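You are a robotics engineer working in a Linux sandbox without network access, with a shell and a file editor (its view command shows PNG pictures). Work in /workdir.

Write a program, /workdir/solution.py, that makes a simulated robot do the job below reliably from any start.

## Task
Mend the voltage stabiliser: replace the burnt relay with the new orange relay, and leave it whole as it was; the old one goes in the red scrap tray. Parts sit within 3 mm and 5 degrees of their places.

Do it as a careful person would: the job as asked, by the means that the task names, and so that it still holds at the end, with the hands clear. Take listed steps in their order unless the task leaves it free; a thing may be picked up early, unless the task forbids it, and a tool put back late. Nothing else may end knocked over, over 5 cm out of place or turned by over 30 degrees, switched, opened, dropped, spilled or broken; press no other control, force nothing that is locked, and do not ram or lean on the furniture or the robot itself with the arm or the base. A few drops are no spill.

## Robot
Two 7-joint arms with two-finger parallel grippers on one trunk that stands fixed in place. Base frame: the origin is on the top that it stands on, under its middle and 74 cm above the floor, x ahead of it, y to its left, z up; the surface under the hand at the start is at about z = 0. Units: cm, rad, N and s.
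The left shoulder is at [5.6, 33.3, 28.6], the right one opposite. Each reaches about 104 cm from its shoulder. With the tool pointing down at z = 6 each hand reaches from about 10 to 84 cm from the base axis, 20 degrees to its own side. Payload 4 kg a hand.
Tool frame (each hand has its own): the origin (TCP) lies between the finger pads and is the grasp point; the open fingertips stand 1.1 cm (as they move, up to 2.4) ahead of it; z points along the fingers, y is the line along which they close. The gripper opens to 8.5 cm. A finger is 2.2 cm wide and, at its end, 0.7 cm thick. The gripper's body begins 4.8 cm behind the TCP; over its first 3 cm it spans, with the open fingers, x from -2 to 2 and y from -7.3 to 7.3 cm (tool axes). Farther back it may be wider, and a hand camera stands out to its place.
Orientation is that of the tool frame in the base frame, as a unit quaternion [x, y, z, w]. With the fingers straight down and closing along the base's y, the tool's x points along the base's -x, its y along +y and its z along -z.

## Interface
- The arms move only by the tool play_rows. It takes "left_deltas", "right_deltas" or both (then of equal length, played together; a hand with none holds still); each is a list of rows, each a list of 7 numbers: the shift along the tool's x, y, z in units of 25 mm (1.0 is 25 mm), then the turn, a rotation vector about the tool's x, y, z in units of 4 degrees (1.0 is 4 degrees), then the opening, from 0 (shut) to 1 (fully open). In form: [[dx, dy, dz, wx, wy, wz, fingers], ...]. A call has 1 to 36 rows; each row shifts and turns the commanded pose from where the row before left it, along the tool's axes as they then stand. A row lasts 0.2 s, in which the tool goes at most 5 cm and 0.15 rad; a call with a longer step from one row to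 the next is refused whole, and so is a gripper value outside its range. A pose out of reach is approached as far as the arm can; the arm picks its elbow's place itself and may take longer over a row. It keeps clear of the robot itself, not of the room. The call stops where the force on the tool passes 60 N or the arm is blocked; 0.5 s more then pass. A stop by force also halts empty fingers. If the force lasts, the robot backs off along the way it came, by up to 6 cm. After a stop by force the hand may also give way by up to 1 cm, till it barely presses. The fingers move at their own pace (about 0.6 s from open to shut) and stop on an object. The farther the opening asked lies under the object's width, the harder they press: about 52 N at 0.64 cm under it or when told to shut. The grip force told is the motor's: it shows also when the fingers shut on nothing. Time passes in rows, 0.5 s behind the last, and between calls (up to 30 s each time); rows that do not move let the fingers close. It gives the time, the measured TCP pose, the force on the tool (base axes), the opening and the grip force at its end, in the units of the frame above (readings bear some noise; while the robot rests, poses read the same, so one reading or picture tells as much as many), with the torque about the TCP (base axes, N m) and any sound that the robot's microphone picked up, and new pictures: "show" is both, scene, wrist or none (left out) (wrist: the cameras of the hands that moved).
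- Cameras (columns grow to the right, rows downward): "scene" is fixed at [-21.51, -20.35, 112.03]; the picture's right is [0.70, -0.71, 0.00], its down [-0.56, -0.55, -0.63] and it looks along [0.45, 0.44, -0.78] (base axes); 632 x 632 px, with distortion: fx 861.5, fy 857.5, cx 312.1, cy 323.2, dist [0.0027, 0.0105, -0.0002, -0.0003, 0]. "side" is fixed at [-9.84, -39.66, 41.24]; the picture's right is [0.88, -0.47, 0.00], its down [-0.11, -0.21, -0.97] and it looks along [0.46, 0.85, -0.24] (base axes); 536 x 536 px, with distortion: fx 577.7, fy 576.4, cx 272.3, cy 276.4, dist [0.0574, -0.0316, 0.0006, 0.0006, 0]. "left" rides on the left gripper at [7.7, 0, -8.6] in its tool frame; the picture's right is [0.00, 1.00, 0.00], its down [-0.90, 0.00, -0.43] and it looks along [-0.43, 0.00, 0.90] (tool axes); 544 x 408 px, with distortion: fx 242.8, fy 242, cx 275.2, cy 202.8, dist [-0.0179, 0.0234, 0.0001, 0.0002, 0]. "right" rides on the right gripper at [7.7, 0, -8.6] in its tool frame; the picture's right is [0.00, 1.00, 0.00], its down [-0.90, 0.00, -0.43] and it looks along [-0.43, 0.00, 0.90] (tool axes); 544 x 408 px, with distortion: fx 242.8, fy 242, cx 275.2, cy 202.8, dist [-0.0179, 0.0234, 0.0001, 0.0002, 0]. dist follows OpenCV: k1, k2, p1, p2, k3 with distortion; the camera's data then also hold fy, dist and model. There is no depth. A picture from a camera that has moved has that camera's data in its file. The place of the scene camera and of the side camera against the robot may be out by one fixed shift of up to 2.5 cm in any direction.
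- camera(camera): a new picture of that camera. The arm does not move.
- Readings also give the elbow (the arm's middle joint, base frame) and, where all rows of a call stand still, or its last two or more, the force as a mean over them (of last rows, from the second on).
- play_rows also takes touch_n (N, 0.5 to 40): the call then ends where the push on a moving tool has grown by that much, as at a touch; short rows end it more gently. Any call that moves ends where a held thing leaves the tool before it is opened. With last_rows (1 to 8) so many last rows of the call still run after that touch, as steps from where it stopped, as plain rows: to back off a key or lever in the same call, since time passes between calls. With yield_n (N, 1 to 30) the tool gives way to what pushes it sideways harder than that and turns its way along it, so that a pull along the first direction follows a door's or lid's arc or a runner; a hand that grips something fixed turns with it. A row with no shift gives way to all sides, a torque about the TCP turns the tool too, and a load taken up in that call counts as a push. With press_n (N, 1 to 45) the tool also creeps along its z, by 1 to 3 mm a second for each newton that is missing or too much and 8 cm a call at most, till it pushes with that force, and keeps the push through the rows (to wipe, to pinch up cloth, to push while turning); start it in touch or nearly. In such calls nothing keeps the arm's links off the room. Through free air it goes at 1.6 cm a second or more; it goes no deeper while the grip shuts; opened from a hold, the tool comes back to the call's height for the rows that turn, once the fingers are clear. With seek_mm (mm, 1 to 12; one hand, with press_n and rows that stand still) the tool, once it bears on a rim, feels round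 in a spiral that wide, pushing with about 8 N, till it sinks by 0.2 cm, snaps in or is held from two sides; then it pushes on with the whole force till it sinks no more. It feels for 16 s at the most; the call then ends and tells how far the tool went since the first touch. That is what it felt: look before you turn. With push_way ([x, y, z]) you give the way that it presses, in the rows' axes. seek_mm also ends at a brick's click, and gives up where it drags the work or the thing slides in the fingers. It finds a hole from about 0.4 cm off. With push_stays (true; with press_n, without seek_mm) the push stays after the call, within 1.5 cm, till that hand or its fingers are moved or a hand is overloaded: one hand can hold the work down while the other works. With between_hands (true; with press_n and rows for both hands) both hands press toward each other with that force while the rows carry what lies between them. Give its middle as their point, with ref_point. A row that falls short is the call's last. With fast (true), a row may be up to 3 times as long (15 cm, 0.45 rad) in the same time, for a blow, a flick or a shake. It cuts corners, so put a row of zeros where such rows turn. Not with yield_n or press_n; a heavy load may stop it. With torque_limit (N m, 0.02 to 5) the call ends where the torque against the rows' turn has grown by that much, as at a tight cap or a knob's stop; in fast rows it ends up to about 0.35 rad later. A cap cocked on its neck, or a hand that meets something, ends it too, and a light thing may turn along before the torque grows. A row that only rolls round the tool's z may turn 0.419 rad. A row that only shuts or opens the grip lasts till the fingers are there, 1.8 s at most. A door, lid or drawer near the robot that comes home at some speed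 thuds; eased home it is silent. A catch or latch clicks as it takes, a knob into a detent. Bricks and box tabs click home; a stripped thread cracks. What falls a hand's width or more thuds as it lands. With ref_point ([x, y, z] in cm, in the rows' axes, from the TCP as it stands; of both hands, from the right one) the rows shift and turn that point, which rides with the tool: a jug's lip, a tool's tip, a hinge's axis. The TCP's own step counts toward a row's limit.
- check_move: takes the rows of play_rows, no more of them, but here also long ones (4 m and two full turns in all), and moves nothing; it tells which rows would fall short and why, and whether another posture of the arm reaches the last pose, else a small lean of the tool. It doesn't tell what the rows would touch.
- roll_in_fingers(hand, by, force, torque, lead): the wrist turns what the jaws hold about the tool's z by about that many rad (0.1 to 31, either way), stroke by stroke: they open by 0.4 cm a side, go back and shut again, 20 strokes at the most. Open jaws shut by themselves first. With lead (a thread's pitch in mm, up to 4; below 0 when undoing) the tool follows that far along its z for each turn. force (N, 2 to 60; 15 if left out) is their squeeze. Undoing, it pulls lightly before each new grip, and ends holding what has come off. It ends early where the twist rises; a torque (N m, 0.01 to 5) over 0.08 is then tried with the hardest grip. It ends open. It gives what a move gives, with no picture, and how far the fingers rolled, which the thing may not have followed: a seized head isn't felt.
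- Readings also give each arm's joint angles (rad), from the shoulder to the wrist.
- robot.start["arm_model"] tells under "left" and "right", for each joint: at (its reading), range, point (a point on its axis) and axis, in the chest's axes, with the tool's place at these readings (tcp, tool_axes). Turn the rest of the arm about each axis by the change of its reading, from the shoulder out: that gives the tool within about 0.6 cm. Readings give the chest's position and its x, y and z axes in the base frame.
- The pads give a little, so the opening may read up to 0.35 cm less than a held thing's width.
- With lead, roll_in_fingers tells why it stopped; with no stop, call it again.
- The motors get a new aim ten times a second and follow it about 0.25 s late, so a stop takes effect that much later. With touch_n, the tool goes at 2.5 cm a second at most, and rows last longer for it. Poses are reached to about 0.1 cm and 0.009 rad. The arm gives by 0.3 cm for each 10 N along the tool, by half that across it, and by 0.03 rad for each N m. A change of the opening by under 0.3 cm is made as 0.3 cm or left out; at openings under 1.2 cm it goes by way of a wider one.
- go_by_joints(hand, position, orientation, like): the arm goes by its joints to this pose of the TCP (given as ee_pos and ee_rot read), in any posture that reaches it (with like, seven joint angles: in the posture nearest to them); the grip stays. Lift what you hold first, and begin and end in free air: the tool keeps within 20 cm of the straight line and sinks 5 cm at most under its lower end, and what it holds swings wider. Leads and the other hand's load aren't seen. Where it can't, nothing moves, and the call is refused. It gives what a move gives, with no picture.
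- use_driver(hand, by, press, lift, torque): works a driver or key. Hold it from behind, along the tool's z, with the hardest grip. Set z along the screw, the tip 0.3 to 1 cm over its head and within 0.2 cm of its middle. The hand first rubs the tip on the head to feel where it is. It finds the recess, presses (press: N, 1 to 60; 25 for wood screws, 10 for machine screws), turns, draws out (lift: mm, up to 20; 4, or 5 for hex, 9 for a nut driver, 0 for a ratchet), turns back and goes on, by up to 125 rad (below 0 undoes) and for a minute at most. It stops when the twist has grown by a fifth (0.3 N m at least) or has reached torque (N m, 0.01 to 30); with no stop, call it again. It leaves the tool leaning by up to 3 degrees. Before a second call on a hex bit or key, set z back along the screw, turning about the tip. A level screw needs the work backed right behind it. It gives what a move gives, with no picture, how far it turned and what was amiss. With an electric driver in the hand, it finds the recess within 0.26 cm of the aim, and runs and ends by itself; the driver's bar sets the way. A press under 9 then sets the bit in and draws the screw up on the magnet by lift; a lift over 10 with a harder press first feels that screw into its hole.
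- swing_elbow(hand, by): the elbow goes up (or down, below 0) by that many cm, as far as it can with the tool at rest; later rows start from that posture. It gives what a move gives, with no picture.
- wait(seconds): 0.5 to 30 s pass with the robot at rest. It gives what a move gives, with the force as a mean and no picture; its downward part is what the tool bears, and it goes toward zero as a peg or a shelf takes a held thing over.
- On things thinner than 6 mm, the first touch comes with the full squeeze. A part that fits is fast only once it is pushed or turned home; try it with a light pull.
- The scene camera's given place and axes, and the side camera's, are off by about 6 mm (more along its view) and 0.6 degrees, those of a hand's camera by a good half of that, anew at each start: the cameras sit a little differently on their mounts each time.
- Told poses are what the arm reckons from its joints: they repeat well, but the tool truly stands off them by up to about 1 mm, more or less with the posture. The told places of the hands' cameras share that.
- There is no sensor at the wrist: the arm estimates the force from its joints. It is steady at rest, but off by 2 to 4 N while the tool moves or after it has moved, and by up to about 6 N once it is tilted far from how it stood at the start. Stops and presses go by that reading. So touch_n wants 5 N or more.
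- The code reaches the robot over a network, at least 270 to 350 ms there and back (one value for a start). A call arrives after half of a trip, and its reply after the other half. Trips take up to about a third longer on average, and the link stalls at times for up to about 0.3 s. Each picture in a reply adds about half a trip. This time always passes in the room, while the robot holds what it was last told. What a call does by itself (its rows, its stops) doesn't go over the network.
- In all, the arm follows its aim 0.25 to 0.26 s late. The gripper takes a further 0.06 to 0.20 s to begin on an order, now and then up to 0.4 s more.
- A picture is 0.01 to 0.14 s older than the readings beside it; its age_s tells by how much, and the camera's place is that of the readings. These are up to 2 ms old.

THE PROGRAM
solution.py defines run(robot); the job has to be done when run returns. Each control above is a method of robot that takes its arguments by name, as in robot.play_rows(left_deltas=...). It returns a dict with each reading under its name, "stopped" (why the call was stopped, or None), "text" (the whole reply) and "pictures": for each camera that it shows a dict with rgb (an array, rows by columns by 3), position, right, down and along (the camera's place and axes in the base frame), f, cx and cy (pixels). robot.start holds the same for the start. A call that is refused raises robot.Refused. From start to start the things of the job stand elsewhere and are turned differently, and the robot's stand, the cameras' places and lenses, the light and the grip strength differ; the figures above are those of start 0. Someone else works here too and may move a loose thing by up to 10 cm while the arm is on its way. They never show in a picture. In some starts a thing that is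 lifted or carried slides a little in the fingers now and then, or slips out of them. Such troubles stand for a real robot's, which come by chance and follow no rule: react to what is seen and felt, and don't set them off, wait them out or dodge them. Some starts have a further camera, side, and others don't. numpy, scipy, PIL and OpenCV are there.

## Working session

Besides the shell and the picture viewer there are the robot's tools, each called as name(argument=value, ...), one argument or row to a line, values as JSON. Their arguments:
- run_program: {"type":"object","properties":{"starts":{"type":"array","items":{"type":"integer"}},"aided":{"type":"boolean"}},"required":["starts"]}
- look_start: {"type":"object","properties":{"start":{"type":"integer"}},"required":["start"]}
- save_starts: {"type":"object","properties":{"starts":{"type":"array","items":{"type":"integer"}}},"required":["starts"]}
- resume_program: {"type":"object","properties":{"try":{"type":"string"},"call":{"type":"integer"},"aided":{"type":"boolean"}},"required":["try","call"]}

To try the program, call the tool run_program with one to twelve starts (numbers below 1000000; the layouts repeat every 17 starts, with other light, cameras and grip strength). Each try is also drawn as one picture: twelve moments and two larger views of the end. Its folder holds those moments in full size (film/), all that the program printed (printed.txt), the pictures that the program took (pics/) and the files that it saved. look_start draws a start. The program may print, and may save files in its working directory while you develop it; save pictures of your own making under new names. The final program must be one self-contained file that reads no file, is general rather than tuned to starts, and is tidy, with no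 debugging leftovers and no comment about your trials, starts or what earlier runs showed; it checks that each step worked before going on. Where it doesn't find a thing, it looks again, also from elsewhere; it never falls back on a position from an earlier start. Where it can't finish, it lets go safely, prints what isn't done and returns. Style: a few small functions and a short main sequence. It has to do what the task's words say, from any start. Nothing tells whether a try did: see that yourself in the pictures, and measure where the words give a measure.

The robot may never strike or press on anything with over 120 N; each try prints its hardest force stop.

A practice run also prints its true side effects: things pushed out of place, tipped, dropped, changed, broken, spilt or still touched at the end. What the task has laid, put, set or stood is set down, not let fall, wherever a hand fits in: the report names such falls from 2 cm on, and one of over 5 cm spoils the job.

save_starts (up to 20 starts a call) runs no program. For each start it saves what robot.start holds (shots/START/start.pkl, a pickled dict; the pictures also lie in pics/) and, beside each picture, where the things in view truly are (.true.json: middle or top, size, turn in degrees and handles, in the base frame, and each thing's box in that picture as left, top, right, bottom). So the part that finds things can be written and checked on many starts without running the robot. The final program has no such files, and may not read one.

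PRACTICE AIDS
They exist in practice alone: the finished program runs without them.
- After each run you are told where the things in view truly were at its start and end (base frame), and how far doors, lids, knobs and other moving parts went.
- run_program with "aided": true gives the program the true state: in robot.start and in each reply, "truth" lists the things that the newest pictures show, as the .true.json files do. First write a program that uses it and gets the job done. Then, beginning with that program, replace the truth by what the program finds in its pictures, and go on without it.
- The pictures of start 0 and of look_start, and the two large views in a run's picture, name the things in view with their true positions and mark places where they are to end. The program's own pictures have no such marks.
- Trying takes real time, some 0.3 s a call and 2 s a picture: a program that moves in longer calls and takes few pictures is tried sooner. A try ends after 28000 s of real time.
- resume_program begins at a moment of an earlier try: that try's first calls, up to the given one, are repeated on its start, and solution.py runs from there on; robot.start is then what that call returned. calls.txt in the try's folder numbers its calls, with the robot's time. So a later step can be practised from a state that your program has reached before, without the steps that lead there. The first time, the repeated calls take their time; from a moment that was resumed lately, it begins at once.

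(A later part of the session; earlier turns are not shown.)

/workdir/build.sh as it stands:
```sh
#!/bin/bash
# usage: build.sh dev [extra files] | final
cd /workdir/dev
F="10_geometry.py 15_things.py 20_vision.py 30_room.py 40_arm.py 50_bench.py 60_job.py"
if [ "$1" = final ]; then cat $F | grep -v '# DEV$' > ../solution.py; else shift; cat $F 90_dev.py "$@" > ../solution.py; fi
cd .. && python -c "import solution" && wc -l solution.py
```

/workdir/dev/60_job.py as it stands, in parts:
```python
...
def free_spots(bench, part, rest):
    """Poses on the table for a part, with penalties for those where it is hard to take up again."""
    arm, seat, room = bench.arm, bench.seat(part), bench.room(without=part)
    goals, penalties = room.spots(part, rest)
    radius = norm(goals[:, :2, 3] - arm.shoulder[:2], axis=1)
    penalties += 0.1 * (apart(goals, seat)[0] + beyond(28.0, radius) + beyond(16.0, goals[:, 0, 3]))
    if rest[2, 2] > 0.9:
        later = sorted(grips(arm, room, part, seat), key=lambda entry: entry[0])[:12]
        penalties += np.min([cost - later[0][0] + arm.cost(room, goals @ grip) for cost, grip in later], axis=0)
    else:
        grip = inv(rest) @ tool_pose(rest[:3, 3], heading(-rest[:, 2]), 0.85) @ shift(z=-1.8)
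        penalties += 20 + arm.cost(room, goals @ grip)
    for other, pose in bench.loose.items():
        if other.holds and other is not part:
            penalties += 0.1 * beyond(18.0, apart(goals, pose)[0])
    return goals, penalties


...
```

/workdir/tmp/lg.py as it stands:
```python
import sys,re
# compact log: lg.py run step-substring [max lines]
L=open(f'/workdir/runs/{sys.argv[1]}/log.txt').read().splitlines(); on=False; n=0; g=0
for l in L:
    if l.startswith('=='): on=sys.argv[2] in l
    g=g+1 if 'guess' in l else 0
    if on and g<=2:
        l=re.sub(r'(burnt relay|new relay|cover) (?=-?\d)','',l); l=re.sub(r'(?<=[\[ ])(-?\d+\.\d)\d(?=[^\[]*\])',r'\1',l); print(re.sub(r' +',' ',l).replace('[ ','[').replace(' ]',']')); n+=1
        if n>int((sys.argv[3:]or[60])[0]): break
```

```bash
cd /workdir && cat dev/10_geometry.py dev/15_things.py dev/20_vision.py
```

```text
"""Replace the burnt relay of the voltage stabiliser.

Lengths are in cm and angles in rad; a pose is a 4 x 4 matrix in the base frame.
"""
from contextlib import suppress
from dataclasses import dataclass, replace
from itertools import cycle, product

import cv2
import numpy as np
from numpy.linalg import inv, norm
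from scipy import ndimage
from scipy.optimize import least_squares
from scipy.spatial.transform import Rotation


class Trouble(Exception):
    """A step did not work out."""


class Lost(Trouble):
    """A thing has to be found again; near is the pose about which to look first, if there is one."""

    def __init__(self, thing, near, why):
        super().__init__(f"the {thing.name} {why}")
        self.thing, self.near = thing, near


# ---------------------------------------------------------------- geometry

def shift(x=0.0, y=0.0, z=0.0):
    pose = np.eye(4)
    pose[:3, 3] = x, y, z
    return pose


def turn(x=0.0, y=0.0, z=0.0):
    pose = np.eye(4)
    pose[:3, :3] = cv2.Rodrigues(np.array([x, y, z], float))[0]
    return pose


def flat(x, y, yaw, z=0.0):
    return shift(x, y, z) @ turn(z=yaw)


def apply(pose, points):
    return np.asarray(points) @ pose[:3, :3].T + pose[:3, 3]


def unit(vectors):
    return vectors / (norm(vectors, axis=-1, keepdims=True) + 1e-9)


def heading(vector):
    return np.arctan2(vector[1], vector[0])


def wrap(angle):
    return (angle + np.pi) % (2 * np.pi) - np.pi


def apart(poses, pose):
    """Distance and angle from one pose, or each of many, to another."""
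    cosine = (np.sum(poses[..., :3, :3] * pose[:3, :3], axis=(-2, -1)) - 1) / 2
    return norm(poses[..., :3, 3] - pose[:3, 3], axis=-1), np.arccos(np.clip(cosine, -1, 1))


def spun(poses, degrees):
    """The poses turned about the vertical, in steps of so many degrees."""
    return np.array([turn(z=yaw) @ pose for pose in poses for yaw in np.radians(np.arange(0, 360, degrees))])


def spun_in_place(pose, degrees):
    return shift(*pose[:3, 3]) @ spun([shift(*-pose[:3, 3]) @ pose], degrees)


def placed(poses, places):
    """Each of the poses shifted to each of the places."""
    moved = np.tile(poses, (len(places), 1, 1))
    moved[:, :3, 3] += np.repeat(places, len(poses), axis=0)
    return moved


def around(point, radius, step):
    """A level grid of places about a point."""
    line = np.arange(-radius, radius + step / 2, step)
    return np.array([(x, y, 0) for x, y in product(line, line)]) + point


def tool_pose(point, yaw, lean):
    """Fingers down and the camera towards yaw; a positive lean swings the fingertips that way."""
    return shift(*point) @ turn(z=yaw) @ turn(x=np.pi) @ turn(y=lean)


def yaw_and_lean(tool):
    return heading(tool[:3, 1]) + np.pi / 2, np.arctan2(tool[2, 0], -tool[2, 2])


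def fingertip_lead(opening):
    """How far the fingertips, which swing on links, stand ahead of the TCP."""
    return np.sqrt(5.7 ** 2 - (opening / 2 - 0.5) ** 2) - 3.28


def beyond(value, limit):
    return np.maximum(value - limit, 0.0) ** 2


# ---------------------------------------------------------------- the things

# Weights on red, green, blue and their spread that are higher on a thing than around it.
ORANGE, GOLD, RED = (1.0, -0.8, -0.6, 0), (0.3, 0.4, -0.9, 0), (0.5, -1.5, 0.5, 0)
GREEN, PALE, WHITE = (-1.0, 0.6, -0.2, 0), (-0.3, 0.5, 0.6, 0), (-1.0, 0.8, 0.6, 0)
DARK, BLACK = (0, -0.5, -0.6, 0), (-0.25, -0.2, -0.2, 0)
GREY, SMOKY = (-0.15, -0.15, -0.15, -0.7), (-0.4, -0.4, -0.4, -0.6)
TOP, BOTTOM, SIDES = [(0, 0, 1)], [(0, 0, -1)], [(1, 0, 0), (-1, 0, 0), (0, 1, 0), (0, -1, 0)]
SAMPLE = [("point", "d", 3), ("along", "d", 3), ("front", "d", 3), ("side", "d", 3), ("colour", "d", 4)]


def box(centre, size, colour, spacing, faces=TOP + BOTTOM + SIDES):
    """Samples along the edges that can outline the coloured faces of a box.

    A sample holds its point, the way along the edge, the normal of a coloured face, that of the face
    beside it if that is coloured too, and the colour.
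    """
    samples = []
    for front, out in product(faces, TOP + BOTTOM + SIDES):
        along = np.cross(front, out)
        length = np.abs(along) @ size
        count = round(length / spacing)
        for i in range(count):
            point = centre + np.add(front, out) * size / 2 + along * length * ((i + 0.5) / count - 0.5)
            samples.append((point, along, front, out if out in faces else (0, 0, 0), colour))
    return np.array(samples, SAMPLE)


@dataclass(eq=False)
class Thing:
    name: str
    rough: np.ndarray  # the outline that it is sought by
    fine: np.ndarray  # the outline that it is fitted by
    strength: float  # the least strength of its colour
    sure: float  # the least likeness at which it counts as seen
    grid: int  # cm between the places of a search
    degrees: int  # between the turns of a search
    rests: list  # its poses at rest on the table, upright first and the rare ones from the fourth on
    blocks: list  # boxes (centre, size) that enclose it, the widest one first
    holds: tuple = ()  # blocks to grip it by: (pose, size, how far the fingers may slant to their z)
    balls: tuple = ()  # balls (x, y, z, radius) that enclose it


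# The stabiliser's frame lies on the table: x along the row of relays, y towards their stripes.
CASE, BOARD = ((0, 0, 3.5), (19.85, 12.35, 7.0)), ((0, 0, 7.4), (15.4, 5.4, 0.8))
SOCKETS = np.array([(x, 0, 9.5) for x in (-5, 0, 5)])
COVER_SEAT = shift(z=13.5)
BODY, SHELL = ((0, 0, 0), (2.8, 2.4, 3.4)), ((0, 0, 0.2), (2.8, 2.4, 2.95))
PINS = [box((x, 0.5, -2.25), (0.5, 0.1, 0.7), GOLD, 0.25, SIDES[2:]) for x in (-0.7, 0.7)]
HANDLE, HOOD = ((0, 0, 0.25), (6.75, 1.3, 1.4)), ((0, 0, -3.75), (16.2, 6.2, 5.5))
WALLS, TRAY_FLOOR = ((0, 0, 1.5), (9.8, 11.8, 2.8)), 0.4

STABILISER = Thing(
    "stabiliser",
    rough=np.hstack([box(*CASE, PALE, 2.0, TOP), box(*BOARD, GREEN, 2.0, TOP + SIDES),
                     *(box(socket + SHELL[0], SHELL[1], ORANGE, 0.8, TOP + SIDES) for socket in SOCKETS)]),
    fine=np.hstack([box(*CASE, PALE, 0.6, TOP), box(*BOARD, GREEN, 0.6, TOP + SIDES),
                    *(box((0.8 * vent, -4.8, 7), (0.3, 1.4, 0), DARK, 0.58, TOP) for vent in range(-10, 11))]),
    strength=-1.0, sure=0.4, grid=2, degrees=10, rests=[shift()], blocks=[CASE, (SOCKETS[1], (12.8, 2.4, 3.4))])
TRAY = Thing(
    "scrap tray", rough=box(*WALLS, RED, 2.0), fine=box(*WALLS, RED, 0.8),
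    strength=-0.2, sure=0.45, grid=2, degrees=15, rests=[shift()],
    blocks=[((0, 0, 0.2), (9.8, 11.8, 0.4)), *(((x, 0, 1.5), (0.2, 11.8, 3)) for x in (-4.8, 4.8)),
            *(((0, y, 1.5), (9.8, 0.2, 3)) for y in (-5.8, 5.8))])
NEW = Thing(
    "new relay", rough=box(*SHELL, ORANGE, 1.0, TOP + SIDES),
    fine=np.hstack([box(*SHELL, ORANGE, 0.4, TOP + SIDES), box((0, 0.8, 1.7), (2.5, 0.55, 0), WHITE, 0.4, TOP),
                    box((0, 0, -1.5), (2.8, 2.4, 0.4), BLACK, 0.4, BOTTOM + SIDES), *PINS]),
    strength=0.3, sure=0.33, grid=1, degrees=45,
    rests=[shift(z=z) @ turn(*np.radians(tilt)) for z, *tilt in
           ((2.6, 0, 0), (1.2, 90, 0), (1.2, -90, 0), (1.4, 0, 90), (1.4, 0, -90), (1.7, 180, 0))],
    blocks=[((0, 0, -0.45), (2.8, 2.4, 4.3))], holds=((shift(), BODY[1], np.pi),), balls=((0, 0, -0.4, 2.3),))
BURNT = replace(
    NEW, name="burnt relay", rough=box(*BODY, GREY, 1.0), fine=np.hstack([box(*BODY, GREY, 0.25), *PINS]),
    strength=-0.55, sure=0.4)
COVER = Thing(
    "cover", rough=np.hstack([box(*HANDLE, SMOKY, 0.8), box(*HOOD, SMOKY, 2.5)]),
    fine=np.hstack([box(*HANDLE, SMOKY, 0.4), box(*HOOD, SMOKY, 0.8)]),
    strength=-1.02, sure=0.5, grid=1, degrees=20,
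    rests=[shift(z=z) @ turn(np.radians(tilt)) for z, tilt in ((6.5, 0), (3.1, 90), (1.25, 138.5))],
    blocks=[((0, 0, -2.75), (16.2, 6.2, 7.5))],
    holds=((shift(), (7.0, 1.4, 2.0), 1.32), *((shift(x, 0, -5.9) @ turn(np.pi), (0.2, 9, 9), 1.0) for x in (-8, 8))),
    balls=tuple((x, 0, -3.5, 4.0) for x in (-5.5, 0, 5.5)))


def hidden_by_case(case, eyes, points):
    """Whether the lines of sight to points lower than the stabiliser's top pass through that top."""
    eyes, points, (length, width, height) = apply(inv(case), eyes), apply(inv(case), points), CASE[1]
    share = (eyes[..., 2:] - height) / (eyes[..., 2:] - points[..., 2:])
    crossing = np.abs(eyes + share * (points - eyes))[..., :2]
    return (points[..., 2] < height - 0.5) & (crossing < (length / 2 + 0.4, width / 2 + 0.4)).all(axis=-1)


# ---------------------------------------------------------------- seeing

# How far a fit tends to shift and turn a thing, by the base's axes, and the camera on its mount.
ON_ITS_LEVEL, ANYHOW = (2, 2, 0, 0, 0, 0.3), (2, 2, 1, 0.2, 0.2, 0.3)
WITH_MOUNT = (*ON_ITS_LEVEL, 0.35, 0.35, 0.35, 0.007, 0.007, 0.007)


class View:
    """A picture from a hand's camera, blank where the fingers are. Known holds the poses of things."""

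    def __init__(self, arm, picture, known):
        self.arm, self.known, self.told = arm, known, np.eye(4)
        self.told[:3] = np.transpose([picture[key] for key in ("right", "down", "along", "position")])
        self.lens = np.array([[picture["f"], 0, picture["cx"]],
                              [0, picture.get("fy", picture["f"]), picture["cy"]], [0, 0, 1]])
        rgb = cv2.undistort(np.float32(picture["rgb"]), self.lens, np.float64(picture.get("dist", [0] * 5)))
        self.rgb = cv2.GaussianBlur(rgb, (0, 0), 0.7)
        gap, tip = arm.read("opening") / 2 - 0.25, fingertip_lead(arm.read("opening")) + 0.4
        half = np.array([(-1.0, gap * 0.7, -4.0), (-1.2, gap, -2.0), (-1.2, gap, tip), (1.5, gap, tip),
                         (1.5, gap + 1.7, tip), (1.8, gap + 2.3, -2.2), (1.8, 12.0, -4.0), (-4.0, 12.0, -6.0)])
        hand = self.pixels(apply(self.seen(arm.pose()), np.vstack([half, half[::-1] * (1, -1, 1)])))
        hidden = cv2.fillPoly(np.uint8(cv2.erode(rgb.max(axis=2), np.ones((7, 7))) == 0), [np.int32(hand)], 1)
        self.colours = np.dstack([self.rgb, np.ptp(self.rgb, axis=2)])
        self.colours[hidden > 0] = np.nan

    def seen(self, pose, mount_error=None):
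        """A pose, or many, in the camera's frame."""
        error = self.arm.mount_error if mount_error is None else mount_error
        return inv(self.told @ shift(*error[:3]) @ turn(*error[3:])) @ pose

    def pixels(self, points):
        return points[..., :2] / np.maximum(points[..., 2:], 0.1) * self.lens.diagonal()[:2] + self.lens[:2, 2]

    def sample(self, image, points):
        """The values of an image of this view at rows of points in the camera's frame."""
        pixels, values = np.float32(self.pixels(points)), np.zeros(points.shape[:2] + image.shape[2:], "f")
        for rows in (slice(i, i + 30000) for i in range(0, len(pixels), 30000)):
            values[rows] = cv2.remap(image, pixels[rows], None, cv2.INTER_LINEAR, borderValue=(np.nan,) * 4)
        return values

    def strength(self, points, colour):
        """How strongly a colour shows at points in the base frame."""
        colours = self.sample(self.colours, apply(self.seen(np.eye(4)), points[:, None]))[:, 0]
        return colours @ colour / (colours[:, :3].mean(axis=1) + 25)

    def table(self):
        """An image that is 1 on plain wood or mat, -1 at edges within those colours, and 0 elsewhere."""
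        rgb = cv2.GaussianBlur(self.rgb, (0, 0), 1.0) + 5
        white = rgb[rgb.min(axis=2) >= np.percentile(rgb.min(axis=2), 92)].mean(axis=0)
        tone = np.log(rgb / white)
        red, green, blue = np.moveaxis(tone, -1, 0)
        wood = (np.abs(green - blue - 0.38) < 0.23) & (np.abs(red - green - 0.24) < 0.16)
        mat = (np.abs(green - red - 0.25) < 0.17) & (green - blue < 0.2)
        seen = (green > -1.5) & np.isfinite(self.colours[..., 0])
        patches = ndimage.label(ndimage.binary_opening((wood | mat) & seen, np.ones((3, 3))))[0]
        large = (patches > 0) & (np.bincount(patches.ravel())[patches] > 0.025 * patches.size)
        edge = norm(cv2.morphologyEx(tone, cv2.MORPH_GRADIENT, np.ones((5, 5))), axis=2) > 0.35
        return np.float32(large * np.where(edge, -1, 1))

    def profiles(self, shape, poses, offsets):
        """Colour strength across the outlines of a shape, from inside out, at each of the poses.

        Also gives the pose and the sample of the shape that each profile belongs to.
        """
        seen = self.seen(poses)
        eyes = -np.einsum("nij,ni->nj", seen[:, :3, :3], seen[:, :3, 3])
        along, front, side = (eyes @ shape[way].T - (shape["point"] * shape[way]).sum(axis=1)
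                              for way in ("along", "front", "side"))
        pose, sample = np.nonzero((front > 0) & (side <= 0) & (np.abs(along) < 0.9 * norm(eyes, axis=1)[:, None]))
        points = np.einsum("nij,nj->ni", seen[pose, :3, :3], shape["point"][sample]) + seen[pose, :3, 3]
        across = unit(np.cross(points, np.einsum("nij,nj->ni", seen[pose, :3, :3], shape["along"][sample])))
        colours = self.sample(self.colours, points[:, None] + offsets[:, None] * across[:, None])
        if STABILISER in self.known:
            colours[hidden_by_case(self.seen(self.known[STABILISER]), (0, 0, 0), points)] = np.nan
        strength = np.einsum("nkc,nc->nk", colours, shape["colour"][sample])
        return strength / (colours[..., :3].mean(axis=(1, 2)) + 25)[:, None], pose, sample, points, across

    def edges(self, shape, pose, reach):
        """For outline points: the normals of the planes through the camera and the edges near them."""
        offsets = np.linspace(-reach, reach, 25)
        strength, _, sample, points, across = self.profiles(shape, pose[None], offsets)
        drop = np.nan_to_num(strength[:, :-4] - strength[:, 4:])
        peak = drop.argmax(axis=1)[:, None]
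        top = drop.max(axis=1, keepdims=True)
        share = np.maximum(drop - 0.6 * top, 0) * (np.abs(np.arange(21) - peak) <= 4) + 1e-9
        offset = share @ offsets[2:-2] / share.sum(axis=1)
        normals = unit(across - points * (offset / norm(points, axis=1) ** 2)[:, None])
        weight = np.clip(top / 0.08 - 0.25, 0, 1) * (peak % 20 > 0)
        return shape["point"][sample], normals * weight


def likeness(views, shape, poses, reach):
    """For each pose, the share of the shape's outline that shows as it should in the best two views."""
    scores = []
    for view in views:
        strength, pose = view.profiles(shape, poses, reach * np.array([-1, -0.5, 0.5, 1]))[:2]
        votes = np.nan_to_num(np.tanh((strength - strength[:, ::-1])[:, :2] / 0.1).mean(axis=1))
        scores.append(np.bincount(pose, votes, len(poses)) / (np.bincount(pose, None, len(poses)) + 1e-9))
    return np.sort(scores, axis=0)[-2:].mean(axis=0)


def refine(views, shape, pose, play, reaches):
    """Fit a pose to the edges. What has no play is held fixed."""
    arm, mount_error = views[0].arm, views[0].arm.mount_error
    play = np.pad(play, (0, 12 - len(play)))
    change = np.zeros(np.count_nonzero(play))

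    def unpack(change):
        values = np.diag(play)[:, play > 0] @ change
        moved = shift(*pose[:3, 3] + values[:3]) @ turn(*values[3:6]) @ shift(*-pose[:3, 3]) @ pose
        return moved, mount_error + values[6:]

    def misfit(change):
        moved, error = unpack(change)
        gaps = [(unit(apply(view.seen(moved, error), points)) * normals).sum(axis=1) * view.lens[0, 0]
                for view, (points, normals) in zip(views, found)]
        return np.concatenate([*gaps, *[change / 3] * 9])

    for reach in reaches:
        found = [view.edges(shape, unpack(change)[0], reach) for view in views]
        change = least_squares(misfit, change, loss="cauchy", f_scale=0.7, xtol=1e-3, ftol=1e-4).x
        arm.mount_error = unpack(change)[1]
    return unpack(change)[0]


def match(views, thing, pose, play=ON_ITS_LEVEL):
    """Fit a thing from a pose near its own. Gives the likeness and the pose."""
    pose = refine(views, thing.rough, pose, play, (0.4 + 0.4 * thing.grid, 0.6))
    pose = refine(views, thing.fine, pose, play, (0.4, 0.4))
    return likeness(views, thing.fine, pose[None], 0.2)[0], pose


def find(views, thing, poses, tries, play=ON_ITS_LEVEL):
    """Try a thing at each of the poses, and match it from the best few."""
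    reach = 0.4 + 0.4 * thing.grid
    scores, fits = np.zeros(len(poses)), []
    for i in range(0, len(poses), 2000):
        scores[i:i + 2000] = likeness(views, thing.rough, poses[i:i + 2000], reach)
    while len(fits) < tries and (scores > 0).any():
        fits.append(match(views, thing, poses[scores.argmax()], play))
        distance, angle = apart(poses, poses[scores.argmax()])
        scores[(distance < 2 * reach) & (angle < 0.4)] = 0
    return fits


def best(fits):
    return max(fits, key=lambda fit: fit[0], default=(0.0, None))


def coloured(views, thing, rest, places):
    """Those places at which some view has the main colour of a thing that rests there."""
    colour, middle = thing.rough["colour"][0], thing.blocks[0][0] if thing is not COVER else HANDLE[0]
    return places[np.any([view.strength(places + apply(rest, middle), colour) > thing.strength
                          for view in views], axis=0)]
```

```bash
cd /workdir && cat dev/30_room.py dev/40_arm.py dev/50_bench.py
```

```text
# ---------------------------------------------------------------- free space

CELLS = np.stack(np.meshgrid(np.arange(-20.0, 80), np.arange(-80.0, 81), 0.0, indexing="ij"), axis=-1)[:, :, 0]
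LEVELS = np.arange(28.0)
STEEPEST = (3.0, 9.0)  # how steeply unknown things are taken to rise from their edges, ahead and sideways


class Room:
    """For each 1 cm cell: how high things may stand there, and whether it is bare table."""

    def __init__(self, heights, bare, blocks):
        slopes = ndimage.distance_transform_edt(heights > 0, sampling=STEEPEST)
        self.heights, self.bare = np.minimum(heights, slopes) - 1, bare.copy()
        for pose, size in blocks:
            inside, top = footprint(pose, size, 0.5), pose[2, 3] + np.abs(pose[2, :3]) @ size / 2
            self.heights[inside], self.bare[inside] = np.maximum(self.heights[inside], round(top)), False
        free = (np.arange(50) > self.heights[..., None]) | (self.heights[..., None] < 1)
        self.distances = ndimage.distance_transform_edt(free)

    def crowding(self, poses, balls):
        """A cost for each pose at which the balls come near something that stands on the table."""
        index = np.moveaxis(ball_places(poses, balls) - CELLS[0, 0], -1, 0)
        gaps = ndimage.map_coordinates(self.distances, index, order=1, mode="nearest") - balls[:, 3]
        return (2 * beyond(2.3, gaps) + 20 * beyond(0.8, gaps)).sum(axis=1)

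    def spots(self, part, rest):
        """Poses on the bare table ahead for a part in that resting pose, with a cost for tight ones."""
        space = ndimage.distance_transform_edt(self.bare & (CELLS[..., 0] > 4))
        poses = placed(spun([rest], 15), CELLS[::2, ::2][space[::2, ::2] > 3])
        balls = np.array(part.balls)
        index = np.moveaxis(ball_places(poses, balls) - CELLS[0, 0], -1, 0)[:2]
        spare = (ndimage.map_coordinates(space, index, order=1) - balls[:, 3]).min(axis=1)
        return poses[spare > -0.7], (0.3 * beyond(3.0, spare) + 20 * beyond(0.7, spare))[spare > -0.7]


def ball_places(poses, balls):
    return np.einsum("nij,kj->nki", poses[:, :3, :3], balls[:, :3]) + poses[:, None, :3, 3]


def footprint(pose, size, margin):
    """The cells under a box about pose that rests on one of its faces."""
    local = apply(inv(pose), CELLS + (0, 0, pose[2, 3]))
    return (np.abs(local) <= np.divide(size, 2) + margin).all(axis=-1)


def map_table(views):
    """Heights and bare cells of the table: space is free along each line of sight that ends on it."""
    voxels = CELLS.reshape(-1, 1, 3) + LEVELS[:, None] * (0, 0, 1)
    votes = np.nan_to_num([view.sample(view.table(), apply(view.seen(np.eye(4)), voxels)) for view in views])
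    heights = np.where((np.abs(votes) > 0.5).any(axis=0), LEVELS, LEVELS[-1]).min(axis=1).reshape(CELLS.shape[:2])
    patches = ndimage.label(heights == 0)[0]
    table = patches == np.bincount(patches[patches > 0], minlength=2).argmax()
    return heights, table & (votes[..., 0].sum(axis=0) > 0.5).reshape(table.shape)


# ---------------------------------------------------------------- the arms

FULL_OPENING = 8.5
HOVER = 6.0
CAMERA = (7.7, 0.0, -8.6)
UNFIT = 250.0  # the cost from which on a tool pose is not used
# Balls (x, y, z, radius) in the tool frame around the knuckles, the cameras, the hand and the wrist.
HAND = np.array([(0, 3.2, -2, 1.5), (0, -3.2, -2, 1.5), (0, 4.6, -6, 2.2), (0, -4.6, -6, 2.2),
                 (8, 0, -9.3, 2.6), (6, 3, -15, 2.5), (6, -3, -15, 2.5), (-4, 0, -11, 2.4),
                 (0, 0, -10, 4.4), (0, 0, -16, 4.6), (0, 0, -23, 5), (0, 0, -31, 7)])
FINGERTIPS = np.array([(0, 2.6, 1.2, 1.2), (0, -2.6, 1.2, 1.2)])


class Arm:
    """One arm: its last readings, what it holds, and its moves."""

    def __init__(self, robot, side):
        model = robot.start["arm_model"][side]
        joints = np.array([*model["point"], model["tcp"]]) + robot.start["chest position"]
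        self.robot, self.side, self.reply = robot, side, robot.start
        self.shoulder = np.array([*joints[0, :2], joints[1, 2]])
        self.links = norm(np.diff(joints[1::2], axis=0), axis=1)
        self.roll_sign = np.sign(model["axis"][0][2])
        self.outward = np.sign(self.shoulder[1])
        self.opening = FULL_OPENING
        self.part, self.in_hand, self.width = None, None, 0.0
        self.mount_error = np.zeros(6)
        self.sounds, self.mishaps = [], []

    def read(self, name):
        return self.reply[f"{self.side}_{name}"]

    def pose(self):
        return shift(*self.read("ee_pos")) @ turn(*Rotation.from_quat(self.read("ee_rot")).as_rotvec())

    def look(self, known):
        return View(self, self.robot.camera(camera=self.side)["pictures"][self.side], known)

    def rows(self, path, step, swing):
        rows = []
        for a, b in zip([self.pose(), *path], path):
            move = inv(a) @ b
            spin = Rotation.from_matrix(move[:3, :3]).as_rotvec()
            count = int(max(norm(move[:3, 3]) / step, norm(spin) / swing)) + 1
            for i in range(count):
                ahead = move[:3, 3] @ turn(*spin * i / count)[:3, :3]
                rows.append([*ahead / count / 2.5, *np.degrees(spin) / count / 4,
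                             self.opening / FULL_OPENING])
        return np.array(rows).tolist()

    def follow(self, path, step=3.5, **options):
        """Move through the poses of path. Returns why the arm stopped early, or None."""
        rows = self.rows(path, step, 0.13)
        for i in range(0, len(rows), 36):
            self.reply = self.robot.play_rows(**{f"{self.side}_deltas": rows[i:i + 36]}, **options)
            self.sounds.append(self.reply.get("heard") or "")
            if self.part and (self.read("opening") < self.width - 0.8 or "left the tool" in self.reply["text"]):
                part, self.part = self.part, None
                raise Lost(part, self.pose(), "has left the fingers")
            if self.reply["stopped"]:
                break
        return self.reply["stopped"]

    def can_follow(self, path):
        try:
            reply = self.robot.check_move(**{f"{self.side}_deltas": self.rows(path, 100, 3)})
        except self.robot.Refused:
            return False
        return f"{self.side} hand would fall short" not in reply

    def rise(self, height, step=2.5, **options):
        return self.follow([shift(z=height) @ self.pose()], step, **options)

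    def fingers(self, opening):
        self.opening = min(opening, FULL_OPENING)
        self.follow([self.pose()])

    def press(self, force, **options):
        self.follow([self.pose()] * 8, press_n=force, push_way=(-self.pose()[2, :3]).tolist(), **options)

    def ease_off(self):
        for _ in range(6):
            if self.read("ft_force")[2] > 10:
                self.rise(0.022 * self.read("ft_force")[2], 0.3)

    def back_off(self):
        self.rise(np.clip(30 - self.pose()[2, 3], 0, HOVER), 1.5)

    def let_go(self):
        part, self.part = self.part, None
        self.fingers(self.read("opening") + 1.2)
        if part is COVER:
            self.follow([self.pose() @ shift(z=-3.5)], 1.0)
        self.back_off()
        self.fingers(FULL_OPENING)

    def last_heard(self, sound, other):
        """Whether a sound was heard, and the other one not since."""
        sounds = " ".join(self.sounds)
        return sounds.rfind(sound) > sounds.rfind(other)

    def strain(self, tools):
        """A cost for tool poses that bring the arm, with its elbow up, near the ends of its joints."""
        upper, fore, hand = self.links
        span = tools[:, :3, 3] - hand * tools[:, :3, 2] - self.shoulder
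        length, along, hinge = norm(span, axis=1), unit(span), unit(np.cross([0, 0, 1], span))
        cosine = np.clip((length ** 2 + fore ** 2 - upper ** 2) / (2 * length * fore), -1, 1)[:, None]
        forearm = cosine * along + np.sqrt(1 - cosine ** 2) * np.cross(hinge, along)
        x, y, z = np.einsum("nij,ni->jn", tools[:, :3, :3], forearm)
        forward_bend = np.sum(np.cross(forearm, tools[:, :3, 2]) * hinge, axis=1)
        return (10 * beyond(26.0, length) + beyond(length, 67.0) + beyond(16.0, norm(span[:, :2], axis=1))
                + 300 * beyond(np.arccos(np.clip(z, -1, 1)), 1.8) + 100 * beyond(0.25, forward_bend)
                + 30 * beyond(np.abs(np.arctan2(y, x)), 2.6) + 30 * beyond(np.abs(heading(span.T)), 1.9))

    def cost(self, room, tools):
        """A cost for tool poses: strain, and nearness to things, to the table and to earlier mishaps."""
        heights = ball_places(tools, HAND)[..., 2] - HAND[:, 3]
        costs = 10 * beyond(1.5, heights).sum(axis=1) + 0.1 * beyond(17.0, heights[:, -1])
        for distance, angle in (apart(tools, pose) for pose in self.mishaps):
            costs += 15 * (distance < 4) * (angle < 0.4)
        return costs + self.strain(tools) + room.crowding(tools, HAND) + 0.2 * room.crowding(tools, FINGERTIPS)

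    def polar(self, tool):
        """A tool pose as radius, bearing and height about the arm's foot, twist and lean."""
        out = tool[:2, 3] - self.shoulder[:2]
        yaw, lean = yaw_and_lean(tool)
        return np.array([norm(out), heading(out), tool[2, 3], wrap(yaw - heading(out)), lean])

    def from_polar(self, radius, bearing, height, twist, lean):
        point = apply(flat(*self.shoulder[:2], bearing), [radius, 0, height])
        return tool_pose(point, bearing + twist, lean)

    def route(self, room, start, goal, part, in_hand):
        """The lowest clear way: up, round the arm's foot, and down."""
        a, b = self.polar(start), self.polar(goal)
        if np.allclose(start, self.pose()):
            joints = self.read("joint angles")
            twist = self.roll_sign * (joints[4] + joints[6])
            a[3] = twist + wrap(a[3] - twist)
        load = [(*apply(in_hand, ball[:3]), ball[3]) for ball in (part.balls if part else ())]
        balls, arcs = np.vstack([HAND, FINGERTIPS, *load]), []
        for height in range(8, 45, 2):
            a[2], b[2] = max(a[2], height), max(b[2], height)
            arc = np.array([self.from_polar(*point) for point in np.linspace(a, b, 25)])
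            arcs.append((room.crowding(arc, balls).sum() + 0.2 * self.strain(arc).max() + 0.1 * height, arc))
        return [*min(arcs, key=lambda entry: entry[0])[1][::3], goal]

    def route_to(self, room, goal):
        return self.route(room, self.pose(), goal, self.part, self.in_hand)

    def raise_elbow(self):
        """Bring the elbow back up if it has drifted to a side."""
        span = apply(self.pose(), (0, 0, -self.links[2])) - self.shoulder
        if abs((self.read("elbow") - self.shoulder) @ unit(np.cross([0, 0, 1], span))) > 10:
            self.reply = self.robot.swing_elbow(hand=self.side, by=20)

    def unwind(self, room):
        """Turn the upper arm back, high over the table, if it has rolled over."""
        if abs(self.read("joint angles")[2]) > 1.6:
            bearing = np.clip(self.polar(self.pose())[1], -0.7, 0.7)
            self.travel(room, self.from_polar(30, bearing, 42, 0, 0))
            self.reply = self.robot.go_by_joints(
                hand=self.side, position=self.read("ee_pos"), orientation=self.read("ee_rot"),
                like=[float(self.roll_sign * bearing), 0, 0, 1.6, 0, 1.5, 0])

    def travel(self, room, goal):
        stopped = self.follow(self.route_to(room, goal))
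        if stopped or apart(self.pose(), goal)[0] > 1.0:
            raise Trouble(f"the {self.side} hand did not get to its place ({stopped})")
        self.raise_elbow()

    def travel_to_best(self, room, tools, penalties, above=0.0):
        """Travel to, or above, the cheapest of the tool poses that is in reach, and give its index."""
        for index in cheapest(tools, penalties + self.cost(room, tools) + way_cost(self.pose(), tools)):
            goal = shift(z=above) @ tools[index]
            if self.can_follow([*self.route_to(room, goal), tools[index]]):
                self.travel(room, goal)
                return index
        raise Trouble(f"the {self.side} hand finds no way to its place")


def way_cost(start, tools):
    distance, angle = apart(tools, start)
    return 0.04 * distance + 0.3 * angle


def cheapest(tools, costs):
    """Indices of tool poses to try in turn; those like one that was tried move back in the queue."""
    for _ in range(30):
        if not np.less(costs, UNFIT).any():
            return
        index = np.argmin(costs)
        yield index
        distance, angle = apart(tools, tools[index])
        costs = costs + 4.0 * (distance < 10) * (angle < 1.0)
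        costs[index] = UNFIT


def grips(arm, room, part, at):
    """The ways to pinch a part between two side faces of a hold: (cost, tool pose in its frame, width)."""
    leans = np.radians(np.arange(-60, 61, 5))
    for (hold, size, slant), axis, side, lean in product(part.holds, (0, 1), (1, -1), leans):
        block = at @ hold
        across, width = side * block[:3, axis], size[axis]
        if abs(across[2]) > 0.75 or width > FULL_OPENING:
            continue
        middle = shift(*block[:3, 3]) @ turn(z=heading(across)) @ turn(y=-np.arcsin(across[2]))
        tips = inv(block) @ middle @ tool_pose((0, 0, 0), np.pi / 2, lean) @ shift(z=1.2)
        for up in (block[2, :3], np.array(TOP[0])):  # the tips stay above its underside and above its foot
            spare = up @ tips[:3, 3] - 1.1 * abs(up @ tips[:3, 0]) + np.abs(up) @ size / 2
            tips = shift(*up * max(0.3 - spare, 0)) @ tips
        if -tips[2, 2] >= np.cos(slant):
            grip = hold @ tips @ shift(z=-fingertip_lead(width))
            yield arm.cost(room, (at @ grip)[None])[0] + 8 * lean ** 2 + width, grip, width


def choose_grip(arm, room, part, at, goals, penalties):
    """The grip, and its width, with which the arm best takes the part to one of the goals."""
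    choices, costs = [], []
    for cost, grip, width in grips(arm, room, part, at):
        if cost < UNFIT and len(goals):
            totals = cost + penalties + arm.cost(room, goals @ grip) + way_cost(at @ grip, goals @ grip)
            choices.append((grip, width, goals[totals.argmin()]))
            costs.append(totals.min())
    for index in cheapest(np.array([choice[0] for choice in choices]), costs):
        grip, width, goal = choices[index]
        above, above_goal = shift(z=HOVER) @ [at, goal] @ grip
        onward = arm.route(room, above, above_goal, part, inv(grip))
        log('   grip?', round(costs[index], 1), arm.polar(at @ grip), goal[:3, 3], arm.polar(goal @ grip))  # DEV
        if arm.can_follow([*arm.route_to(room, above), at @ grip, *onward, goal @ grip]):
            return grip, width
    raise Lost(part, at, "cannot be moved from where it seems to be")


# ---------------------------------------------------------------- knowing where things are

class Bench:
    """What is known of the work place, and the arm that works there."""

    def __init__(self, robot):
        self.arm, self.idle_arm = Arm(robot, "right"), Arm(robot, "left")
        self.heights, self.bare = np.full(CELLS.shape[:2], LEVELS[-1]), np.zeros(CELLS.shape[:2], bool)
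        self.overview, self.surveys = [], 0
        self.loose = {}  # the poses of the things that rest by themselves
        self.searches = {}  # for each lost thing, where to look next
        self.seats = {COVER: COVER_SEAT, NEW: shift(*SOCKETS.mean(axis=0))}  # in the stabiliser's frame
        self.seated = {COVER, BURNT}

    def seat(self, part):
        return self.where(STABILISER) @ self.seats[part]

    def where(self, thing):
        if thing in self.seated:
            return self.seat(thing)
        if thing not in self.loose:
            self.locate(thing)
        return self.loose[thing]

    def in_tray(self, pose):
        return TRAY in self.loose and all(np.abs(inv(self.loose[TRAY]) @ pose)[:2, 3] < np.divide(WALLS[1][:2], 2))

    def note(self, thing, pose):
        """From now on the thing's own shape stands for it in the map."""
        self.loose[thing] = pose
        centre, size = thing.blocks[0]
        self.heights[footprint(pose @ shift(*centre), size, 2.0)] = 0

    def forget(self, thing, near):
        thing = STABILISER if thing in self.seated else thing
        self.loose.pop(thing, None)
        self.overview = []
        if near is not None:
            self.searches[thing] = cycle([near, near, None])

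    def room(self, without=None):
        poses = dict(self.loose)
        if STABILISER in poses and COVER in self.seated:
            poses[COVER] = self.seat(COVER)
        poses.pop(without, None)
        things = [(pose @ shift(*centre), size) for thing, pose in poses.items() for centre, size in thing.blocks]
        feet = [(shift(*arm.shoulder), (9, 9, 50)) for arm in (self.arm, self.idle_arm)]
        mast = [(shift(), (12, 10, 26)), (shift(x=-6), (13, 5, 100))]
        return Room(self.heights, self.bare, things + feet + mast)

    def change_arms(self):
        arm = self.arm
        arm.travel(self.room(), arm.from_polar(28, 0.3 * arm.outward, 38, arm.polar(arm.pose())[3], 0))
        self.arm, self.idle_arm = self.idle_arm, arm

    def survey(self):
        """Look over the table from high up, from other places each time."""
        arm, views = self.arm, []
        radius, offset = (28, 22)[self.surveys % 2], (0, -18, 15)[self.surveys % 3]
        self.surveys += 1
        for bearing in np.radians(np.add((45, 5, -40, -80), offset)) * arm.outward:
            arm.travel(self.room(), arm.from_polar(radius, bearing, 38, 0, 0.2))
            views.append(arm.look(self.loose))
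        heights, bare = map_table(views)
        self.overview, self.heights, self.bare = views, np.minimum(self.heights, heights), self.bare | bare
        return views

    def close_view(self, point, twist, distance):
        """A slanting picture of a point from one side."""
        self.arm.unwind(self.room())
        yaw = heading(point - self.arm.shoulder) + twist
        ahead = CAMERA + distance * unit([-0.3, 0, 0.95])
        options = np.array(list(product((-0.6, -0.3, 0, 0.3, 0.6), np.arange(-0.55, 0.7, 0.15), (0, 4, 8))))
        tools = np.array([tool_pose(point, yaw + more, lean) @ shift(*-ahead) @ shift(z=-back)
                          for more, lean, back in options])
        penalties = (options - (0, -0.1, 0)) ** 2 @ (4, 8, 0.2)
        if STABILISER in self.loose:
            eyes, corners = tools[:, None, :3] @ (*CAMERA, 1), around(point, 1.5, 3)
            penalties += 2 * hidden_by_case(self.loose[STABILISER], eyes, corners).sum(axis=1)
        self.arm.travel_to_best(self.room(), tools, penalties)
        return self.arm.look(self.loose)

    def places(self, thing, near):
        """Where a thing may rest: on or beside the bare table and, if it is a part, on other things."""
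        heights, cells = self.room().heights, np.s_[::thing.grid, ::thing.grid]
        if near is None:
            open_cells = ndimage.distance_transform_edt(~self.bare) < (5 if thing.holds else 12)
            return CELLS[cells][open_cells[cells]]
        close = norm(CELLS[..., :2] - near[:2, 3], axis=-1) < 18
        layers = [(heights < 8, 0.0)]
        if thing.holds:
            on_case = footprint(self.where(STABILISER) @ shift(*CASE[0]), CASE[1], 3)
            layers += [(heights < 8, 2.0), *((on_case, level) for level in (5.0, 7.4, 9.5, 11.5))]
        return np.vstack([CELLS[cells][(close & layer)[cells]] + (0, 0, level) for layer, level in layers])

    def vacant(self, thing, poses):
        """For each pose, whether a part can be there: outside the case and the other parts."""
        if not thing.holds:
            return np.ones(len(poses), bool)
        work = self.where(STABILISER)
        inside = np.abs(ball_places(inv(work) @ poses, np.array(thing.balls)) - CASE[0]) < np.divide(CASE[1], 2)
        filled = (SOCKETS[:, 0] != self.seats[NEW][0, 3]) | bool(self.seated - {COVER})
        others = np.vstack([apply(work, SOCKETS[filled]),
                            *(pose[:3, 3] for part, pose in self.loose.items() if part.holds)])
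        return ~inside.all(axis=2).any(axis=1) & (norm(poses[:, None, :3, 3] - others, axis=2) > 2.4).all(axis=1)

    def fits(self, thing, views, rest, places, tries, play):
        poses = placed(spun([rest], thing.degrees), places)
        fits = find(views, thing, poses[self.vacant(thing, poses)], tries, play)
        return [(score, pose) for score, pose in fits if self.vacant(thing, pose[None])[0]]

    def guesses(self, thing, views, places):
        """A few poses at which the views show something like the thing, the likeliest first."""
        fits, poses = [], []
        for rest in thing.rests[:3]:
            fits += self.fits(thing, views, rest, coloured(views, thing, rest, places), 12,
                              ANYHOW if places[:, 2].any() else ON_ITS_LEVEL)
        for score, pose in sorted(fits, key=lambda fit: -fit[0]):
            if score > 0.2 and all(apart(pose, other)[0] > 2.5 for other in poses):
                poses.append(pose)
                if len(poses) < 5: report('   guess', thing, score, pose)  # DEV
        return poses[:3]

    def inspect(self, thing, guess, earlier_views):
        """Fit a thing, in whichever way it rests, to close pictures from two sides."""
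        point = apply(guess, thing.fine["point"].mean(axis=0))
        views = [self.close_view(point, twist, 21 if thing.holds else 25) for twist in (1.3, -1.3)]
        if thing is STABILISER:
            return self.calibrate(views, earlier_views, guess)
        fits, below = [], (*guess[:2, 3], TRAY_FLOOR * self.in_tray(guess))
        for index, rest in enumerate(thing.rests):
            for place, play, doubt in ((below, ON_ITS_LEVEL, 0.0), ((guess - rest)[:3, 3], ANYHOW, 0.12)):
                fits += [(score - doubt - 0.1 * (index > 2), pose)
                         for score, pose in self.fits(thing, views, rest, around(place, 2, 1), 8, play)]
        return best(fits)

    def calibrate(self, views, earlier_views, guess):
        """Fit the stabiliser together with the camera's mount."""
        mount_error = self.arm.mount_error
        pose = refine(views, STABILISER.rough, guess, WITH_MOUNT, (1.2, 0.6))
        pose = refine(earlier_views + views, STABILISER.fine, pose, WITH_MOUNT, (0.4, 0.4))
        score, pose = best(match(views, STABILISER, guess) for guess in spun_in_place(pose, 180))
        if score < 0.6:
            self.arm.mount_error = mount_error
            return 0.0, None
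        log('   mount', self.arm.mount_error[:3], np.degrees(self.arm.mount_error[3:]))  # DEV
        return score, pose

    def locate(self, thing):
        """Seek a thing about the place where it was lost, or else all over the table."""
        near = next(self.searches[thing]) if thing in self.searches else None
        if near is None:
            views = self.overview or self.survey()
        else:
            views = [self.close_view(np.array([*near[:2, 3], 7]), twist, 29) for twist in (-1.4, 0, 1.4)]
        fits = []
        for guess in self.guesses(thing, views, self.places(thing, near)):
            fits.append(self.inspect(thing, guess, views))
            report('inspect', thing, *fits[-1])  # DEV
            if fits[-1][0] > thing.sure + 0.25:
                break
        score, pose = best(fits)
        if score < thing.sure + 0.1:
            raise Lost(thing, None, "was not found")
        self.note(thing, pose)

    def check(self, thing):
        """Look at a thing from where the hand is, and give its corrected pose."""
        if thing in self.seated:
            return self.check(STABILISER) @ self.seats[thing]
        expected, views = self.loose[thing], [self.arm.look(self.loose)]
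        turns = spun_in_place(expected, 90 if thing is NEW and expected[2, 2] > 0.99 else 360)
        fits = [match(views, thing, guess) for guess in placed(turns, around((0, 0, 0), 0.7, 0.7))]
        score, pose = max(fits, key=lambda fit: fit[0] - 0.08 * apart(fit[1], expected)[0])
        report('check', thing, score, pose)  # DEV
        if score < thing.sure:
            raise Lost(thing, expected, "is not where it was")
        self.loose[thing] = pose
        return pose

    def confirm(self, thing):
        """Make sure that a thing has stayed as it was while the hand came close."""
        thing = STABILISER if thing in self.seated else thing
        score = likeness([self.arm.look(self.loose)], thing.fine, self.loose[thing][None], 0.4)[0]
        report('confirm', thing, score, self.loose[thing])  # DEV
        if score < thing.sure - 0.15:
            raise Lost(thing, self.loose[thing], "has moved")
```

```bash
cd /workdir && sed -i 's/for cost, grip in later\]/for cost, grip, _ in later]/' dev/60_job.py && grep -n "\.grip\b" dev/*.py; cat dev/90_dev.py dev/x_side.py dev/x_drop.py; ./build.sh dev x_side.py x_drop.py
```

```text
dev/base0.py:5:        s.r=robot; s.last=robot.start; s.grip={'left':1.0,'right':1.0}; s.truth={}
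dev/base0.py:15:        if g is not None: s.grip[h]=g
dev/base0.py:22:            rows.append([*(Ri.T@(p-p0)/n/2.5),*(np.degrees(w/n)/4),s.grip[h]])
dev/base0.py:33:        s.grip[h]=g


# DEV harness: logging only
import json, sys, time, builtins
np.set_printoptions(precision=2, suppress=True, linewidth=200)
def log(*a):
    with open('log.txt', 'a') as f: builtins.print(*a, file=f)
def print(*a):
    log('!!', *a); builtins.print(*a)
KNOWN = {}
TRUE = {'stabiliser': 'voltage stabiliser', 'scrap tray': 'red scrap tray', 'new relay': 'orange relay', 'burnt relay': 'burnt relay', 'cover': 'clear cover'}
def note_truth(r):
    T = r.get('truth') or []
    for x in sorted(T, key=lambda x: x['name'] != 'voltage stabiliser'):
        n = x['name']
        if 'centre' not in x or len(x.get('size', [])) < 3 or n not in TRUE.values(): continue
        if n == 'orange relay':
            s = KNOWN.get('voltage stabiliser')
            if 8.9 < x['centre'][2] < 9.3 and (s is None or 4 < norm(np.subtract(x['centre'], s['centre'])[:2]) < 6): continue
        KNOWN[n] = {k: x.get(k) for k in ('centre', 'yaw', 'tilt')}
def report(tag, thing, score, pose):
    x = KNOWN.get(TRUE[thing.name]); e = ''
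    if x and pose is not None:
        c = apply(pose, (0, 0, {'cover': -2.7, 'stabiliser': 3.9, 'scrap tray': 1.5}.get(thing.name, -0.43)))
        e = f"err {c - x['centre']} yaw {np.degrees(wrap(heading(pose[:, 0]) - np.radians(x['yaw']))):.1f} tilt {np.degrees(np.arccos(np.clip(pose[2, 2], -1, 1))):.0f}/{x['tilt']}"
    log(f'{tag} #{SHOT[0] - 1}', thing.name, round(score, 2), None if pose is None else pose[:3, 3], e)
SHOT = [0]
def _look(self, known):
    r = self.robot.camera(camera=self.side); note_truth(r); SHOT[0] += 1
    f = sys._getframe(1); tags = []
    while f and len(tags) < 3:
        if f.f_code.co_name[0] != '<': tags.append(f.f_code.co_name)
        f = f.f_back
    with open('meta.txt', 'a') as o: builtins.print(json.dumps(dict(tag=' '.join(tags), side=self.side, tool=self.pose().tolist(), opening=self.read('opening'), mount=self.mount_error.tolist(), known=KNOWN, loose={t.name: p.tolist() for t, p in BENCH[0].loose.items()}, held=self.part and (self.pose() @ self.in_hand).tolist())), file=o)
    if self.part and KNOWN: report('   held', self.part, 0, self.pose() @ self.in_hand)
    return View(self, r['pictures'][self.side], known)
Arm.look = _look
BENCH = [None]
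_attempt = attempt
def attempt(bench, step, thing):
    BENCH[0] = bench
    log('==', step.__name__, thing.name, 't', bench.arm.reply.get('time'), 'cpu', round(time.process_time()))
    return _attempt(bench, step, thing)
_run0 = run
def run(robot):
    play = robot.play_rows
    def play_rows(**k):
        r = play(**k); arm = BENCH[0].arm; old = arm.reply; arm.reply = r
        with open('joints.txt', 'a') as o: builtins.print(r['time'], SHOT[0], arm.polar(arm.pose()), np.array(arm.read('joint angles')), r.get('heard') or '', r['stopped'] or '', file=o)
        arm.reply = old
        return r
    robot.play_rows = play_rows
    _run0(robot)


# DEV harness: leaves the cover upturned first
_put_aside, ONCE = put_aside, [1]
def put_aside(bench, part):
    _put_aside(bench, part)
    if part is COVER and ONCE:
        ONCE.pop()
        for rest in part.rests[1:]:
            goals, penalties = bench.room(without=part).spots(part, part.rests[0])
            goals = goals @ shift(0, -2.7, -6.5) @ rest; goals = np.vstack([goals, goals @ turn(z=np.pi)])
            penalties = np.r_[penalties, penalties] + np.random.default_rng(1).random(len(goals)) * 10
            if rest is part.rests[1]:
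                g = inv(rest) @ tool_pose(apply(rest, (0, 0, -6)), heading(rest[:, 2]), 0.7) @ shift(z=-1)
                penalties += np.tile(bench.arm.cost(bench.room(without=part), goals[:len(goals) // 2] @ g), 2)
            set_down(bench, goals[bring(bench, part, goals, penalties)])
        raise Lost(part, bench.arm.pose(), 'was laid upturned')


# DEV harness: makes parts fall, to practise the recovery
DROPS = {'new relay': 1, 'burnt relay': 1, 'cover': 0}
_run = run
def run(robot):
    rng = np.random.default_rng(int(robot.start['pictures']['left']['f'] * 1000) + 1)
    play = robot.play_rows
    st = dict(part=None, left=None)
    def play_rows(**k):
        arm = BENCH[0].arm; key = arm.side + '_deltas'
        if arm.part is not st['part']:
            st['part'] = arm.part
            st['left'] = int(rng.integers(11, 32)) if arm.part and DROPS[arm.part.name] and rng.random() < (1 if arm.part is BURNT else 0.65) else None
        if st['left'] is not None and key in k and len(k) == 1:
            rows = k[key]
            if len(rows) > st['left']:
                n = st['left']; DROPS[arm.part.name] -= 1; st['left'] = None
                wide = (arm.read('opening') + 0.8) / 8.5
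                rows = (rows[:n] + [r[:6] + [wide] for r in rows[n:n + 3]])[:36]
                play(**{key: rows}); log('DROP', arm.part.name)
                r = play(**{key: [[0] * 7]}); r['stopped'] = 'left the tool'
                return r
            st['left'] -= len(rows)
        return play(**k)
    robot.play_rows = play_rows
    _run(robot)
1151 solution.py
```

run_program(
  starts=[38],
  aided=true,
)

```text
start 38: the program ran to its end; ended at 472 s after 196 calls; force stops 0; side effects: none; picture: runs/031_start38/film.png
truly, at the start (base frame, cm): voltage stabiliser middle [19.0, 20.6, 3.9], turned -94.0 degrees; orange relay middle [19.3, 25.6, 9.1], turned 86.0 degrees; orange relay middle [18.6, 15.7, 9.1], turned 86.0 degrees; orange relay middle [30.9, 13.6, 1.2], turned -143.0 degrees; clear cover middle [19.0, 20.6, 10.8], turned -94.0 degrees; burnt relay middle [19.0, 20.6, 9.1], turned 86.0 degrees; red scrap tray top [35.5, 25.5, 0.4], turned 59.0 degrees; orange pack cover middle [46.3, -15.5, 6.6], turned -90.0 degrees; relay block middle [26.8, 4.0, 0.8], turned -90.0 degrees; cell holder middle [36.3, -15.5, 0.9], turned -90.0 degrees; cell holder middle [26.8, -15.5, 0.9], turned -90.0 degrees; yellow banana plug middle [40.7, 58.2, 0.6], turned 90.0 degrees; leaflet middle [59.4, 23.1, 13.3], turned -80.0 degrees; yellow banana plug middle [40.7, 63.4, 0.6], turned 90.0 degrees; red scrap tray middle [35.5, 25.5, 1.5], turned -121.0 degrees; yellow banana lead middle [28.5, 60.8, 0.3]
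truly, at the end (base frame, cm): voltage stabiliser middle [19.0, 20.6, 3.9], turned -94.0 degrees; orange relay middle [19.3, 25.6, 9.1], turned 86.0 degrees; orange relay middle [18.6, 15.7, 9.1], turned 86.0 degrees; orange relay middle [19.0, 20.6, 9.1], turned 86.0 degrees; clear cover middle [19.0, 20.6, 10.8], turned -94.0 degrees; burnt relay middle [35.7, 25.4, 2.6], turned 89.0 degrees; red scrap tray top [35.5, 25.5, 0.4], turned 59.0 degrees; red scrap tray middle [35.5, 25.5, 1.5], turned -121.0 degrees; relay block middle [26.8, 4.0, 0.8], turned -90.0 degrees; teal cell middle [31.6, -45.8, 3.8], turned -60.0 degrees; teal cell middle [27.0, -45.8, 3.8], turned 160.0 degrees; teal cell middle [31.6, -50.0, 3.8], turned 80.0 degrees; teal cell middle [27.0, -50.0, 3.8], turned 90.0 degrees; teal cell middle [31.6, -54.2, 3.8], turned 10.0 degrees; blue spacer middle [37.3, -32.5, 1.5], turned 90.0 degrees; cell block middle [29.3, -50.0, 1.2], turned -90.0 degrees
Trouble: the new relay has left the fingers.
Trouble: the cover is not where it was.
The stabiliser is mended.
```

```bash
cd /workdir && python tmp/lg.py runs/031_start38 'stand_on_table cover' 70
```

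```text
Traceback (most recent call last):
  File "/workdir/tmp/lg.py", line 3, in <module>
    L=open(f'/workdir/runs/{sys.argv[1]}/log.txt').read().splitlines(); on=False; n=0; g=0
      ~~~~^^^^^^^^^^^^^^^^^^^^^^^^^^^^^^^^^^^^^^^^
FileNotFoundError: [Errno 2] No such file or directory: '/workdir/runs/runs/031_start38/log.txt'
```

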